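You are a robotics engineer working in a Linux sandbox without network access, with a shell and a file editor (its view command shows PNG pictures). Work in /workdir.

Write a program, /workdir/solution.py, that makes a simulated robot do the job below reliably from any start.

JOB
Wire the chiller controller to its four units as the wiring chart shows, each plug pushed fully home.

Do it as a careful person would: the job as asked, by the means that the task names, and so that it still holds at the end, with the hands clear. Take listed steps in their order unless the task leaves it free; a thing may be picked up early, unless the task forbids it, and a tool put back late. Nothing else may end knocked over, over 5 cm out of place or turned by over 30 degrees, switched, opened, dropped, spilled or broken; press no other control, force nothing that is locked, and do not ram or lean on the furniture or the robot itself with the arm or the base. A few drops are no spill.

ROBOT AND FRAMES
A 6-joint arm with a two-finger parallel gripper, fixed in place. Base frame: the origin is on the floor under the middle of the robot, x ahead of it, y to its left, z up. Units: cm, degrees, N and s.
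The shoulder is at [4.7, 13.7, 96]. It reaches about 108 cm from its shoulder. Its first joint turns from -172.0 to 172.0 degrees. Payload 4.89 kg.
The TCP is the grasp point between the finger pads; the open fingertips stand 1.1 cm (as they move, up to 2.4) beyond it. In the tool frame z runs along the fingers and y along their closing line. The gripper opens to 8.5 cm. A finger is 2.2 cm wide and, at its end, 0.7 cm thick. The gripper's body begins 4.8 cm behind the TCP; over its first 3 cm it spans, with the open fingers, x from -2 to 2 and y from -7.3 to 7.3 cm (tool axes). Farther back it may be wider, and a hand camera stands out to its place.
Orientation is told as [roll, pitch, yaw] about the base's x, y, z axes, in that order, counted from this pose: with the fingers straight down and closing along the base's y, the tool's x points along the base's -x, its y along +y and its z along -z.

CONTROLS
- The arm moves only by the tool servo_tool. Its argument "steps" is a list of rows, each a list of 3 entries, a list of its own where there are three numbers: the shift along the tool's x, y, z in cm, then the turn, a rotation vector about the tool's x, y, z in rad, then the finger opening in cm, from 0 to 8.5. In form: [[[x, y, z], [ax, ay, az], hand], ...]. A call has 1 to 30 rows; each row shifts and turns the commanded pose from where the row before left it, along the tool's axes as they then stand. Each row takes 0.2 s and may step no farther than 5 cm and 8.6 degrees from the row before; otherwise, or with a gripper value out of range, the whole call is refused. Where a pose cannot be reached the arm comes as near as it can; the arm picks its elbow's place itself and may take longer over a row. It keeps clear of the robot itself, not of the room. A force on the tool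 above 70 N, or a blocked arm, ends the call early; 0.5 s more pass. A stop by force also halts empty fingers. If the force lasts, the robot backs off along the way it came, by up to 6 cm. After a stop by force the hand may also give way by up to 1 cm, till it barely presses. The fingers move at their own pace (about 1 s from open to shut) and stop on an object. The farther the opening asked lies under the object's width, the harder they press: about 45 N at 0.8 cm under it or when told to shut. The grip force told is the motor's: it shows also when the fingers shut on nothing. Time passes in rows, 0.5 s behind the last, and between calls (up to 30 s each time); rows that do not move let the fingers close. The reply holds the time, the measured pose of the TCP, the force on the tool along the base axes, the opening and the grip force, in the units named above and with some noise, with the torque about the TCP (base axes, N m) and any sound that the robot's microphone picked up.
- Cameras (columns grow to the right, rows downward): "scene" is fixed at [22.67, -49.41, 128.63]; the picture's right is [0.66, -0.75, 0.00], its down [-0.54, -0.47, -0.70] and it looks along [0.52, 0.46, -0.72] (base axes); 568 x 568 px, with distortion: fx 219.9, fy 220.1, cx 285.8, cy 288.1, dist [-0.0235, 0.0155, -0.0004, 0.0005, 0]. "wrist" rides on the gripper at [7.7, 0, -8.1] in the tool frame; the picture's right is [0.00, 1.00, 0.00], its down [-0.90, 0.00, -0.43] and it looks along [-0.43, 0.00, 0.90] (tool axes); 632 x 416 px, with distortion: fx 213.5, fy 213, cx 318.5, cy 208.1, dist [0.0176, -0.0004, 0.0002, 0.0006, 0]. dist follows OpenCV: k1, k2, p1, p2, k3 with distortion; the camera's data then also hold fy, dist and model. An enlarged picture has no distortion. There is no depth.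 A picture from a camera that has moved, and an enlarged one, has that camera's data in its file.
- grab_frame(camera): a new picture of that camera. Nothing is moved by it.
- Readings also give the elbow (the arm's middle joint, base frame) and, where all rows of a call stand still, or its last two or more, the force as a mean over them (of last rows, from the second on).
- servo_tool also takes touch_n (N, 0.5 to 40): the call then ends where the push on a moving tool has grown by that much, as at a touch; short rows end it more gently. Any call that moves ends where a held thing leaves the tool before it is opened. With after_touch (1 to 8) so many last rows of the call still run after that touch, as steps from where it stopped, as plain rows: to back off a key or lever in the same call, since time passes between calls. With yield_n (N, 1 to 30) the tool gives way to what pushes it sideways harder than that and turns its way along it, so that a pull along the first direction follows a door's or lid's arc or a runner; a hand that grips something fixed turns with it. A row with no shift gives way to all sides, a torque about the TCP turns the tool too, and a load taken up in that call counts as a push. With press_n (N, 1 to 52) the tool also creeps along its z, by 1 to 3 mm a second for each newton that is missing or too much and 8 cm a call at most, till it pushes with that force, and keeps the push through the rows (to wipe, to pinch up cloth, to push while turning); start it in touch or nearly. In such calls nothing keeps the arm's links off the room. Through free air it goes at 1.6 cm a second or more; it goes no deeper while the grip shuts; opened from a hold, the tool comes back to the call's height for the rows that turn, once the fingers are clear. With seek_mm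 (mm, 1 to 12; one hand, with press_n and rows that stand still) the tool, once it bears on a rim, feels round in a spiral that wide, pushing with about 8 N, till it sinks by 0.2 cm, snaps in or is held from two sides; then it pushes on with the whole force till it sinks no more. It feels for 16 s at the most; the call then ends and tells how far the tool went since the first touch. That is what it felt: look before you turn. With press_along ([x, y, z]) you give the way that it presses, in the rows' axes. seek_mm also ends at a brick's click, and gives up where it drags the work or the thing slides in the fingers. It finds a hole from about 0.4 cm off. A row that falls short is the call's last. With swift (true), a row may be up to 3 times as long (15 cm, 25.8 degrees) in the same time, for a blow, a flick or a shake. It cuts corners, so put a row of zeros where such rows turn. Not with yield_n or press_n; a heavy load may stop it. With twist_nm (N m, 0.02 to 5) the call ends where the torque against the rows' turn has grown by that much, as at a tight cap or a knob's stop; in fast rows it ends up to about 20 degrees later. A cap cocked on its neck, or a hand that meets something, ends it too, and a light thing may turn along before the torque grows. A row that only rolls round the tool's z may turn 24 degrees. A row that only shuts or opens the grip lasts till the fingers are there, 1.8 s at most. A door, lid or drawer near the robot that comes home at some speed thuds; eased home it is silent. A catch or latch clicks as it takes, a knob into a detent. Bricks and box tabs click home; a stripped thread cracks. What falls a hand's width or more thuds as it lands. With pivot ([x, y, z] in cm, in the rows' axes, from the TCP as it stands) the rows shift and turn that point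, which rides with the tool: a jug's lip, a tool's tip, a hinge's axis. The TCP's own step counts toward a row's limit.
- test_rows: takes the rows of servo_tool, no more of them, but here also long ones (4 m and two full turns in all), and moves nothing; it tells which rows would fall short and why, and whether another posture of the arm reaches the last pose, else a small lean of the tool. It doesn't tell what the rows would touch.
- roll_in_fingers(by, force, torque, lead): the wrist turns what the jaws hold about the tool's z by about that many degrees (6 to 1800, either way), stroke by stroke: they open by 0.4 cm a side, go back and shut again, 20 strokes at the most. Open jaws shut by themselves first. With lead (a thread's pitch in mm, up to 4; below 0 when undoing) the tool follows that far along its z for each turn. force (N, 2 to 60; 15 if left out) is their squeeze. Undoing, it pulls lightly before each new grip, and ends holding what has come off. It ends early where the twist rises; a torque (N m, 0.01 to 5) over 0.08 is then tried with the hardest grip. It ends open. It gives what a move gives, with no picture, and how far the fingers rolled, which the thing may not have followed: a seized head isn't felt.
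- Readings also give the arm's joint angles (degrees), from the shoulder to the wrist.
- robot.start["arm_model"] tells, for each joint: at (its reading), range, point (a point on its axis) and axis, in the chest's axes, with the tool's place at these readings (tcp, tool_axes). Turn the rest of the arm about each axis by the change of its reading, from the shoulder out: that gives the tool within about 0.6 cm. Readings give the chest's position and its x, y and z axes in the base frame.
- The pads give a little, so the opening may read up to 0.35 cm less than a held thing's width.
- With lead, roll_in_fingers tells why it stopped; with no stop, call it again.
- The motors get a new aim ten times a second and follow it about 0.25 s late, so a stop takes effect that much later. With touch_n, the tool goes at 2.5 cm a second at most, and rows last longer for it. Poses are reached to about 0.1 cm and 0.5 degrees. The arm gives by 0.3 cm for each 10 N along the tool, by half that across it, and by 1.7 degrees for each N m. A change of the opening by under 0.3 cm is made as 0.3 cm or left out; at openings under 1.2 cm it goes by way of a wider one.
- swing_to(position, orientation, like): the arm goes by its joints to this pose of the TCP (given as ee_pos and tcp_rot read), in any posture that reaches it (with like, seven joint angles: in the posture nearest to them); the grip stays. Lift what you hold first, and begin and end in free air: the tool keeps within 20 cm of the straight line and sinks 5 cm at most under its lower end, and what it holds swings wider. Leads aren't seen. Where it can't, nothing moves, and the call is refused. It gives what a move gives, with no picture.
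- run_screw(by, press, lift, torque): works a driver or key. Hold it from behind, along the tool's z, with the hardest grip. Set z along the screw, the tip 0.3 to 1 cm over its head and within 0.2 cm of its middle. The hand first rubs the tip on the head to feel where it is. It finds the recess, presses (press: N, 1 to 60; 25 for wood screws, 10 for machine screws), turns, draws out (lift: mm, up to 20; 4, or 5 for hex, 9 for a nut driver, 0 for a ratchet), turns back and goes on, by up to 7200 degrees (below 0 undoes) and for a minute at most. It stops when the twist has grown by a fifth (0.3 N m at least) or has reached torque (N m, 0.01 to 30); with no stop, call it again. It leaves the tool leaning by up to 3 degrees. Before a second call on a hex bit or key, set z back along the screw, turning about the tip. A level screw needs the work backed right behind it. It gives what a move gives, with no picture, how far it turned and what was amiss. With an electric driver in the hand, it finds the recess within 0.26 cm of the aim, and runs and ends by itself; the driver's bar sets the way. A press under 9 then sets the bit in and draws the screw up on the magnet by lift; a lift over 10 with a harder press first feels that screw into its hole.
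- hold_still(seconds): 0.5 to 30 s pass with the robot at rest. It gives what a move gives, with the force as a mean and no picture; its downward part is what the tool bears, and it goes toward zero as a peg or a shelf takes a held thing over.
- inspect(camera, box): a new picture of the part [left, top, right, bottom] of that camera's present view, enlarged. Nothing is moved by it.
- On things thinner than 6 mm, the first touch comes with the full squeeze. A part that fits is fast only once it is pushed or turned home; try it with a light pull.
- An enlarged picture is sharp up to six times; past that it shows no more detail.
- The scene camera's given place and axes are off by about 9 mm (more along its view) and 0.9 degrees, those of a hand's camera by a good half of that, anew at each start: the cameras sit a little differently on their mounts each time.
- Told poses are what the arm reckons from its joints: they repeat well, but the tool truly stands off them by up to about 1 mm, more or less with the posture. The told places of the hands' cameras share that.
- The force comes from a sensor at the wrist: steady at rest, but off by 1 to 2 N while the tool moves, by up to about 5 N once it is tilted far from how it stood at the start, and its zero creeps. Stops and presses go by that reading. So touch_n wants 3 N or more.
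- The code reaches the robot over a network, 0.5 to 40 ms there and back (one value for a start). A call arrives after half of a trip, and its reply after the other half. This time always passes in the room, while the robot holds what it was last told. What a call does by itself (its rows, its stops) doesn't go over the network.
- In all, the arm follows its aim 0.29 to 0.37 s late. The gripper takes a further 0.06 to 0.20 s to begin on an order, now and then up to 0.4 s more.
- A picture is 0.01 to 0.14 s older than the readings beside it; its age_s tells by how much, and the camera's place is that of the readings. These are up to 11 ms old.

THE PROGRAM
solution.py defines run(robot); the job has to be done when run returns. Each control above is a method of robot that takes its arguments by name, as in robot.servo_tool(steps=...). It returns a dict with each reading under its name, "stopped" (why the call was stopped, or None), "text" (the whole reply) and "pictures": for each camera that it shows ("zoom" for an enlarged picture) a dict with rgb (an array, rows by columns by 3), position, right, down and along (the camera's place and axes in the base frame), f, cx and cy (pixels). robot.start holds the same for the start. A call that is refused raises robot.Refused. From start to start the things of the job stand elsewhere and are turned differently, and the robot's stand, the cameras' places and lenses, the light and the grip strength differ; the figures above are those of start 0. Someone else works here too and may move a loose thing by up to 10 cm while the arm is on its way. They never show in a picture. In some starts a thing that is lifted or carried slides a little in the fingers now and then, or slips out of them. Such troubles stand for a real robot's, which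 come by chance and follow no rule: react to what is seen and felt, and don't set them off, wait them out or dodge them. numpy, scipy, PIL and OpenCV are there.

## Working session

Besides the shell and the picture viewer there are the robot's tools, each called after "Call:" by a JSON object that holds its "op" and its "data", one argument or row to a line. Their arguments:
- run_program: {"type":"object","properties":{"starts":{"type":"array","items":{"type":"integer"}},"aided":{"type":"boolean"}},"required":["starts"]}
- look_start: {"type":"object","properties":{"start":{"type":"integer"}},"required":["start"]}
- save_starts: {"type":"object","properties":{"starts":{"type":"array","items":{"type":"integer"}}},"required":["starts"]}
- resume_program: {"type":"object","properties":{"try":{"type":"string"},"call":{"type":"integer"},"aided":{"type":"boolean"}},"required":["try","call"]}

Start 0 reads:
clock: 0.0
ee_pos: [53.12, 17.83, 103.64]
tcp_rot: [0.1, 0.2, -0.2]
force: [0.0, 0.0, 0.0]
ft_torque: [0.0, 0.0, 0.0]
width: 8.51
gripper_force: 0.1
joint angles: [5.2, 1.2, 0.0, 104.6, 105.6, 89.8, 5.4]
elbow: [6.8, 0.81, 138.49]
chest position: [0.01, -0.01, 96.01]
chest axes: [[1.0, -0.0002, 0.0], [0.0002, 1.0, 0.0], [0.0, 0.0, 1.0]]
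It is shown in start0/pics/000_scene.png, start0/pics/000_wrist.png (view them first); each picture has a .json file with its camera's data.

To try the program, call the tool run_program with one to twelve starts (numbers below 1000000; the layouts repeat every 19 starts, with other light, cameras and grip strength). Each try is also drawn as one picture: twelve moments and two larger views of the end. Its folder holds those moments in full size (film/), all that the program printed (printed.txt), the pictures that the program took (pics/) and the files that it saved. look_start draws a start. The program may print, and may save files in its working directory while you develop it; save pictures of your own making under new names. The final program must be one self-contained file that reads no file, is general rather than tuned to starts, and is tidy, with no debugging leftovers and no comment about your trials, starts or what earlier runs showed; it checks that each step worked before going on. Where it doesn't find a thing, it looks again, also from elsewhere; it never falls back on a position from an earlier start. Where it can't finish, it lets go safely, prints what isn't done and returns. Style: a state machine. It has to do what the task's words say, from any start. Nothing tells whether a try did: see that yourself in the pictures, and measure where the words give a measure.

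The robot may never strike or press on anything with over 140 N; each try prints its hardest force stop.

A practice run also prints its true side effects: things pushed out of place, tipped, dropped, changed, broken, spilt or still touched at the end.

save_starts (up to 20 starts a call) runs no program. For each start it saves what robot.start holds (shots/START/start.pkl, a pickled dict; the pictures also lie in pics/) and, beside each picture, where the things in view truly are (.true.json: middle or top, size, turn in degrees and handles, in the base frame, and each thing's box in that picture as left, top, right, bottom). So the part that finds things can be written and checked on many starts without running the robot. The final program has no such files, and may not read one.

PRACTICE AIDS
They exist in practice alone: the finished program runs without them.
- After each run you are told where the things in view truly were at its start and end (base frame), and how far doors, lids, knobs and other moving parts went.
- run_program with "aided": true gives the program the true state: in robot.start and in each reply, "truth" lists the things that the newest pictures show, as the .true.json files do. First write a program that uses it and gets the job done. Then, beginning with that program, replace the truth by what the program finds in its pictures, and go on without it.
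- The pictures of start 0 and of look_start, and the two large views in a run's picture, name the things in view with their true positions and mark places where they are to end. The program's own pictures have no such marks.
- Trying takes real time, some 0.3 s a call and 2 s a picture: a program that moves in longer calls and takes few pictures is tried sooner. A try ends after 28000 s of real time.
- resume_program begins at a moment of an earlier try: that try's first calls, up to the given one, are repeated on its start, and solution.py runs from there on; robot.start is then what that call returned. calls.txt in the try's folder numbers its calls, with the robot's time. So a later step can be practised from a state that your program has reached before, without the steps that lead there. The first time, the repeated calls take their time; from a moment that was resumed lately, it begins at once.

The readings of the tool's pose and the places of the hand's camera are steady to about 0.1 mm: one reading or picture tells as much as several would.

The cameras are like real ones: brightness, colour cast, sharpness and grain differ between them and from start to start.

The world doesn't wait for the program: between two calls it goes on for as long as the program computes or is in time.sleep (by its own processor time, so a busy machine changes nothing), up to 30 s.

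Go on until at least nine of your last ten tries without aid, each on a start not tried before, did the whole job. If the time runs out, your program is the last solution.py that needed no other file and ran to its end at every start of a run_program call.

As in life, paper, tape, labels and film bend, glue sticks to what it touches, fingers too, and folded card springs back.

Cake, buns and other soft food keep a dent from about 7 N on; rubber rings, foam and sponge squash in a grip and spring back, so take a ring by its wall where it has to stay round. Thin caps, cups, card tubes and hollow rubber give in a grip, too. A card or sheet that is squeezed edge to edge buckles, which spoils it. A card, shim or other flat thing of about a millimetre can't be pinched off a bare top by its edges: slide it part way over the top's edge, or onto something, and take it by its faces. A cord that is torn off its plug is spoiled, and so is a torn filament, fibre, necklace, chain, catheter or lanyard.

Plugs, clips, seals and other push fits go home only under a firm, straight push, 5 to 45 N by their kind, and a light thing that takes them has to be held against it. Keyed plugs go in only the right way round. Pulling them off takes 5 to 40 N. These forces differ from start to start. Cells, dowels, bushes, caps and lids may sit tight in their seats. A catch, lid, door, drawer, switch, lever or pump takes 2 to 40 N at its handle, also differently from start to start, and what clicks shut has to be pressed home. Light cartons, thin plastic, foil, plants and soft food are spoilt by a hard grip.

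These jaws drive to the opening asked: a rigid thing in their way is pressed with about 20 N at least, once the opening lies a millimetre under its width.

View /workdir/start0/pics/000_scene.png

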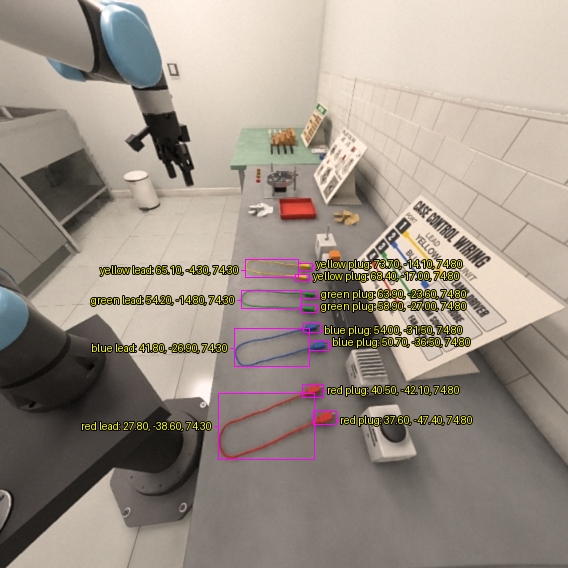

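View /workdir/start0/pics/000_wrist.png

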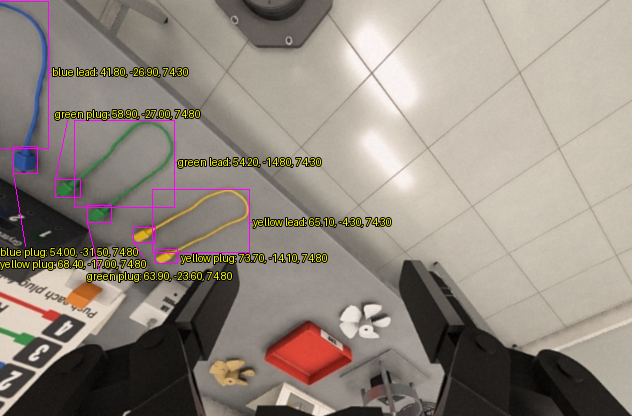

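```bash
cd /workdir; ls -laR . | head -50; cat start0/pics/*.json; nproc; free -g; python3 -c "import cv2, scipy, numpy; print(cv2.__version__, scipy.__version__, numpy.__version__)"; pip list 2>/dev/null
```

```text
.:
total 16
drwxr-xr-x  4 agent agent 4096 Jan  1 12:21 .
drwxr-xr-x 22 root  root  4096 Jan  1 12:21 ..
drwxr-xr-x  2 agent agent 4096 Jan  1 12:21 pics
drwxr-xr-x  3 agent agent 4096 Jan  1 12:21 start0

./pics:
total 8
drwxr-xr-x 2 agent agent 4096 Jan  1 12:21 .
drwxr-xr-x 4 agent agent 4096 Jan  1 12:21 ..

./start0:
total 12
drwxr-xr-x 3 agent agent 4096 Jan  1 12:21 .
drwxr-xr-x 4 agent agent 4096 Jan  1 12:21 ..
drwxr-xr-x 2 agent agent 4096 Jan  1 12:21 pics

./start0/pics:
total 816
drwxr-xr-x 2 agent agent   4096 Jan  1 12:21 .
drwxr-xr-x 3 agent agent   4096 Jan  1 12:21 ..
-rw-r--r-- 1 agent agent    276 Jan  1  1970 000_scene.json
-rw-r--r-- 1 agent agent 440405 Jan  1  1970 000_scene.png
-rw-r--r-- 1 agent agent    270 Jan  1  1970 000_wrist.json
-rw-r--r-- 1 agent agent 375259 Jan  1  1970 000_wrist.png
{"position": [22.67, -49.41, 128.63], "right": [0.6588, -0.7523, 0.0], "down": [-0.5396, -0.4725, -0.6968], "along": [0.5242, 0.4591, -0.7172], "f": 219.9, "cx": 285.8, "cy": 288.1, "fy": 220.1, "dist": [-0.0235, 0.0155, -0.0004, 0.0005, 0], "model": "radial", "age_s": 0.018}{"position": [45.42, 17.78, 111.82], "right": [0.0035, 1.0, 0.0021], "down": [0.9042, -0.004, 0.4272], "along": [0.4272, 0.0005, -0.9042], "f": 213.5, "cx": 318.5, "cy": 208.1, "fy": 213.0, "dist": [0.0176, -0.0004, 0.0002, 0.0006, 0], "model": "radial", "age_s": 0.033}2
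               total        used        free      shared  buff/cache   available
Mem:               3           0           3           0           0           3
Swap:              0           0           0
4.12.0 1.16.1 2.3.5
```

Call:
{"op": "save_starts", "data": {
  "starts": [0,1,2,3,4,5,6,7,8,9,10,11,12,13,14,15,16,17,18]
}}

```text
shots/0: start.pkl, pics/000_scene.true.json, pics/000_wrist.true.json
shots/1: start.pkl, pics/000_scene.true.json, pics/000_wrist.true.json
shots/2: start.pkl, pics/000_scene.true.json, pics/000_wrist.true.json
shots/3: start.pkl, pics/000_scene.true.json, pics/000_wrist.true.json
shots/4: start.pkl, pics/000_scene.true.json, pics/000_wrist.true.json
shots/5: start.pkl, pics/000_scene.true.json, pics/000_wrist.true.json
shots/6: start.pkl, pics/000_scene.true.json, pics/000_wrist.true.json
shots/7: start.pkl, pics/000_scene.true.json, pics/000_wrist.true.json
shots/8: start.pkl, pics/000_scene.true.json, pics/000_wrist.true.json
shots/9: start.pkl, pics/000_scene.true.json, pics/000_wrist.true.json
shots/10: start.pkl, pics/000_scene.true.json, pics/000_wrist.true.json
shots/11: start.pkl, pics/000_scene.true.json, pics/000_wrist.true.json
shots/12: start.pkl, pics/000_scene.true.json, pics/000_wrist.true.json
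shots/13: start.pkl, pics/000_scene.true.json, pics/000_wrist.true.json
shots/14: start.pkl, pics/000_scene.true.json, pics/000_wrist.true.json
shots/15: start.pkl, pics/000_scene.true.json, pics/000_wrist.true.json
shots/16: start.pkl, pics/000_scene.true.json, pics/000_wrist.true.json
shots/17: start.pkl, pics/000_scene.true.json, pics/000_wrist.true.json
shots/18: start.pkl, pics/000_scene.true.json, pics/000_wrist.true.json
```

Call:
{"op": "look_start", "data": {
  "start": 1
}}

```text
clock: 0.0
ee_pos: [47.0, -10.77, 107.66]
tcp_rot: [0.0, 0.0, 0.0]
force: [0.0, 0.0, 0.0]
ft_torque: [0.0, 0.0, 0.0]
width: 8.53
gripper_force: 0.0
joint angles: [-33.1, -11.6, 0.0, 110.1, 98.5, 90.0, -33.1]
elbow: [-0.81, 5.29, 137.59]
chest position: [0.02, 0.0, 96.01]
chest axes: [[1.0, -0.0002, 0.0], [0.0002, 1.0, 0.0], [0.0, 0.0, 1.0]]
pictures: runs/002_start1/pics/000_scene.png, runs/002_start1/pics/000_wrist.png
```

```bash
cd /workdir; cat shots/0/pics/000_scene.true.json; echo; cat shots/0/pics/000_wrist.true.json; python3 -c "
import pickle
s=pickle.load(open('shots/0/start.pkl','rb'))
for k,v in s.items():
    if k!='pictures': print(k,v)
print({k:{a:(b if a!='rgb' else b.shape) for a,b in v.items()} for k,v in s['pictures'].items()})
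"
python3 -c "
import cv2,numpy as np
ims=[cv2.imread(f'shots/{i}/pics/000_scene.png') for i in range(19)]
print([i.shape for i in ims])
ims=[cv2.resize(i,(568,568)) for i in ims]+[np.zeros((568,568,3),np.uint8)]*5
for k in range(4):
    s=ims[6*k:6*k+6]
    cv2.imwrite(f'/tmp/m{k}.png',np.vstack([np.hstack(s[:3]),np.hstack(s[3:])]))
ims=[cv2.imread(f'shots/{i}/pics/000_wrist.png') for i in range(19)]
print([i.shape for i in ims])
ims=[cv2.resize(i,(632,416)) for i in ims]+[np.zeros((416,632,3),np.uint8)]*8
for k in range(3):
    s=ims[9*k:9*k+9]
    cv2.imwrite(f'/tmp/w{k}.png',np.vstack([np.hstack(s[:3]),np.hstack(s[3:6]),np.hstack(s[6:])]))
"
```

```text
{"time_s": 0.0, "things": [{"name": "red lead", "centre": [27.8, -38.6, 74.3], "corners": [[21.9, -32.5, 74.2], [19.5, -36.3, 74.2], [35.5, -46.2, 74.8], [38.4, -41.0, 74.8]], "top_z": 74.8, "box": [218, 393, 314, 459]}, {"name": "red plug", "centre": [40.5, -42.1, 74.8], "size": [1.6, 1.7, 5.2], "yaw": -119.0, "tilt": 90, "foot_top_z": [74.0, 75.7], "box": [302, 384, 323, 397]}, {"name": "red plug", "centre": [37.6, -47.4, 74.8], "size": [1.6, 1.7, 5.2], "yaw": -119.0, "tilt": 90, "foot_top_z": [74.0, 75.7], "box": [313, 411, 336, 424]}, {"name": "blue lead", "centre": [41.8, -26.9, 74.3], "corners": [[36.4, -20.3, 74.2], [33.8, -24.8, 74.2], [48.7, -35.2, 74.8], [52.0, -30.2, 74.8]], "top_z": 74.8, "box": [234, 328, 309, 366]}, {"name": "blue plug", "centre": [54.0, -31.5, 74.8], "size": [1.6, 1.7, 5.2], "yaw": -124.0, "tilt": 90, "foot_top_z": [74.0, 75.7], "box": [303, 323, 320, 332]}, {"name": "blue plug", "centre": [50.7, -36.5, 74.8], "size": [1.6, 1.7, 5.2], "yaw": -124.0, "tilt": 90, "foot_top_z": [74.0, 75.7], "box": [309, 340, 328, 350]}, {"name": "yellow lead", "centre": [65.1, -4.3, 74.3], "corners": [[59.3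, 1.6, 74.2], [67.3, -14.9, 74.8], [72.6, -12.0, 74.8], [63.8, 3.9, 74.2]], "top_z": 74.8, "box": [245, 259, 298, 277]}, {"name": "yellow plug", "centre": [73.7, -14.1, 74.8], "size": [1.6, 1.7, 5.2], "yaw": -152.0, "tilt": 90, "foot_top_z": [74.0, 75.7], "box": [298, 263, 312, 270]}, {"name": "yellow plug", "centre": [68.4, -17.0, 74.8], "size": [1.6, 1.7, 5.2], "yaw": -152.0, "tilt": 90, "foot_top_z": [74.0, 75.7], "box": [295, 274, 309, 281]}, {"name": "green lead", "centre": [54.2, -14.8, 74.3], "corners": [[47.7, -9.5, 74.2], [57.6, -25.0, 74.8], [62.5, -21.6, 74.8], [51.5, -7.1, 74.2]], "top_z": 74.8, "box": [241, 290, 301, 308]}, {"name": "green plug", "centre": [63.9, -23.6, 74.8], "size": [1.6, 1.7, 5.2], "yaw": -145.0, "tilt": 90, "foot_top_z": [74.0, 75.7], "box": [301, 291, 317, 298]}, {"name": "green plug", "centre": [58.9, -27.0, 74.8], "size": [1.6, 1.7, 5.2], "yaw": -145.0, "tilt": 90, "foot_top_z": [74.0, 75.7], "box": [300, 305, 317, 312]}]}
{"time_s": 0.0, "things": [{"name": "red lead", "centre": [27.8, -38.6, 74.3], "corners": [[21.9, -32.5, 74.2], [19.5, -36.3, 74.2], [35.5, -46.2, 74.8], [38.4, -41.0, 74.8]], "top_z": 74.8}, {"name": "red plug", "centre": [40.5, -42.1, 74.8], "size": [1.6, 1.7, 5.2], "yaw": -119.0, "tilt": 90, "foot_top_z": [74.0, 75.7]}, {"name": "red plug", "centre": [37.6, -47.4, 74.8], "size": [1.6, 1.7, 5.2], "yaw": -119.0, "tilt": 90, "foot_top_z": [74.0, 75.7]}, {"name": "blue lead", "centre": [41.8, -26.9, 74.3], "corners": [[36.4, -20.3, 74.2], [33.8, -24.8, 74.2], [48.7, -35.2, 74.8], [52.0, -30.2, 74.8]], "top_z": 74.8, "box": [-9, 1, 48, 148]}, {"name": "blue plug", "centre": [54.0, -31.5, 74.8], "size": [1.6, 1.7, 5.2], "yaw": -124.0, "tilt": 90, "foot_top_z": [74.0, 75.7], "box": [13, 146, 37, 173]}, {"name": "blue plug",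 "centre": [50.7, -36.5, 74.8], "size": [1.6, 1.7, 5.2], "yaw": -124.0, "tilt": 90, "foot_top_z": [74.0, 75.7]}, {"name": "yellow lead", "centre": [65.1, -4.3, 74.3], "corners": [[59.3, 1.6, 74.2], [67.3, -14.9, 74.8], [72.6, -12.0, 74.8], [63.8, 3.9, 74.2]], "top_z": 74.8, "box": [152, 189, 249, 252]}, {"name": "yellow plug", "centre": [73.7, -14.1, 74.8], "size": [1.6, 1.7, 5.2], "yaw": -152.0, "tilt": 90, "foot_top_z": [74.0, 75.7], "box": [155, 249, 177, 263]}, {"name": "yellow plug", "centre": [68.4, -17.0, 74.8], "size": [1.6, 1.7, 5.2], "yaw": -152.0, "tilt": 90, "foot_top_z": [74.0, 75.7], "box": [133, 227, 155, 242]}, {"name": "green lead", "centre": [54.2, -14.8, 74.3], "corners": [[47.7, -9.5, 74.2], [57.6, -25.0, 74.8], [62.5, -21.6, 74.8], [51.5, -7.1, 74.2]], "top_z": 74.8, "box": [74, 120, 174, 207]}, {"name": "green plug", "centre": [63.9, -23.6, 74.8], "size": [1.6, 1.7, 5.2], "yaw": -145.0, "tilt": 90, "foot_top_z": [74.0, 75.7], "box": [87, 205, 111, 222]}, {"name": "green plug", "centre": [58.9, -27.0, 74.8], "size": [1.6, 1.7, 5.2], "yaw": -145.0, "tilt": 90, "foot_top_z": [74.0, 75.7], "box": [55, 179, 80, 197]}]}stopped None
text clock: 0.0
ee_pos: [53.12, 17.83, 103.64]
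tcp_rot: [0.1, 0.2, -0.2]
force: [0.0, 0.0, 0.0]
ft_torque: [0.0, 0.0, 0.0]
width: 8.51
gripper_force: 0.1
joint angles: [5.2, 1.2, 0.0, 104.6, 105.6, 89.8, 5.4]
elbow: [6.8, 0.81, 138.49]
chest position: [0.01, -0.01, 96.01]
chest axes: [[1.0, -0.0002, 0.0], [0.0002, 1.0, 0.0], [0.0, 0.0, 1.0]]
clock 0.0
ee_pos [53.12, 17.83, 103.64]
tcp_rot [0.1, 0.2, -0.2]
force [0.0, 0.0, 0.0]
ft_torque [0.0, 0.0, 0.0]
width 8.51
gripper_force 0.1
joint angles [5.2, 1.2, 0.0, 104.6, 105.6, 89.8, 5.4]
elbow [6.8, 0.81, 138.49]
chest position [0.01, -0.01, 96.01]
chest axes [[1.0, -0.0002, 0.0], [0.0002, 1.0, 0.0], [0.0, 0.0, 1.0]]
arm_model {'at': [5.25, 1.18, 0.0, 104.58, 105.58, 89.85, 5.39], 'range': [[-170.0, 170.0], [-95.0, 112.0], [0.0, 0.0], [2.0, 164.0], [-66.0, 273.0], [-170.0, 170.0], [-175.0, 175.0]], 'point': [[6.0, 0.0, 0.0], [4.74, 13.74, 0.0], [4.74, 13.74, 0.0], [6.81, 0.78, 42.49], [44.38, 4.23, 31.85], [43.21, 16.87, 31.85], [53.14, 17.81, 21.82]], 'axis': [[0.0, 0.0, 1.0], [-0.0914, 0.9958, 0.0], [0.0, 0.0, 0.0], [-0.0914, 0.9958, 0.0], [0.0914, -0.9958, 0.0], [-0.9958, -0.0914, 0.003], [-0.0032, 0.0023, -1.0]], 'slides': [False, False, False, False, False, False, False], 'tcp': [53.09, 17.84, 7.61], 'tool_axes': [[-1.0, 0.0024, 0.0032], [0.0024, 1.0, 0.0023], [-0.0032, 0.0023, -1.0]]}
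{'scene': {'position': array([ 22.67, -49.41, 128.63]), 'right': array([ 0.6588, -0.7523,  0.    ]), 'down': array([-0.5396, -0.4725, -0.6968]), 'along': array([ 0.5242,  0.4591, -0.7172]), 'f': 219.9, 'cx': 285.8, 'cy': 288.1, 'fy': 220.1, 'dist': array([-0.0235,  0.0155, -0.0004,  0.0005,  0.    ]), 'model': 'radial', 'age_s': 0.018, 'rgb': (568, 568, 3)}, 'wrist': {'position': array([ 45.42,  17.78, 111.82]), 'right': array([0.0035, 1.    , 0.0021]), 'down': array([ 0.9042, -0.004 ,  0.4272]), 'along': array([ 4.272e-01,  5.000e-04, -9.042e-01]), 'f': 213.5, 'cx': 318.5, 'cy': 208.1, 'fy': 213.0, 'dist': array([ 0.0176, -0.0004,  0.0002,  0.0006,  0.    ]), 'model': 'radial', 'age_s': 0.033, 'rgb': (416, 632, 3)}}
[(568, 568, 3), (568, 568, 3), (568, 568, 3), (568, 568, 3), (568, 568, 3), (568, 568, 3), (568, 568, 3), (568, 568, 3), (568, 568, 3), (568, 568, 3), (568, 568, 3), (568, 568, 3), (568, 568, 3), (568, 568, 3), (568, 568, 3), (568, 568, 3), (568, 568, 3), (568, 568, 3), (568, 568, 3)]
[(416, 632, 3), (416, 632, 3), (416, 632, 3), (416, 632, 3), (416, 632, 3), (416, 632, 3), (416, 632, 3), (416, 632, 3), (416, 632, 3), (416, 632, 3), (416, 632, 3), (416, 632, 3), (416, 632, 3), (416, 632, 3), (416, 632, 3), (416, 632, 3), (416, 632, 3), (416, 632, 3), (416, 632, 3)]
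```

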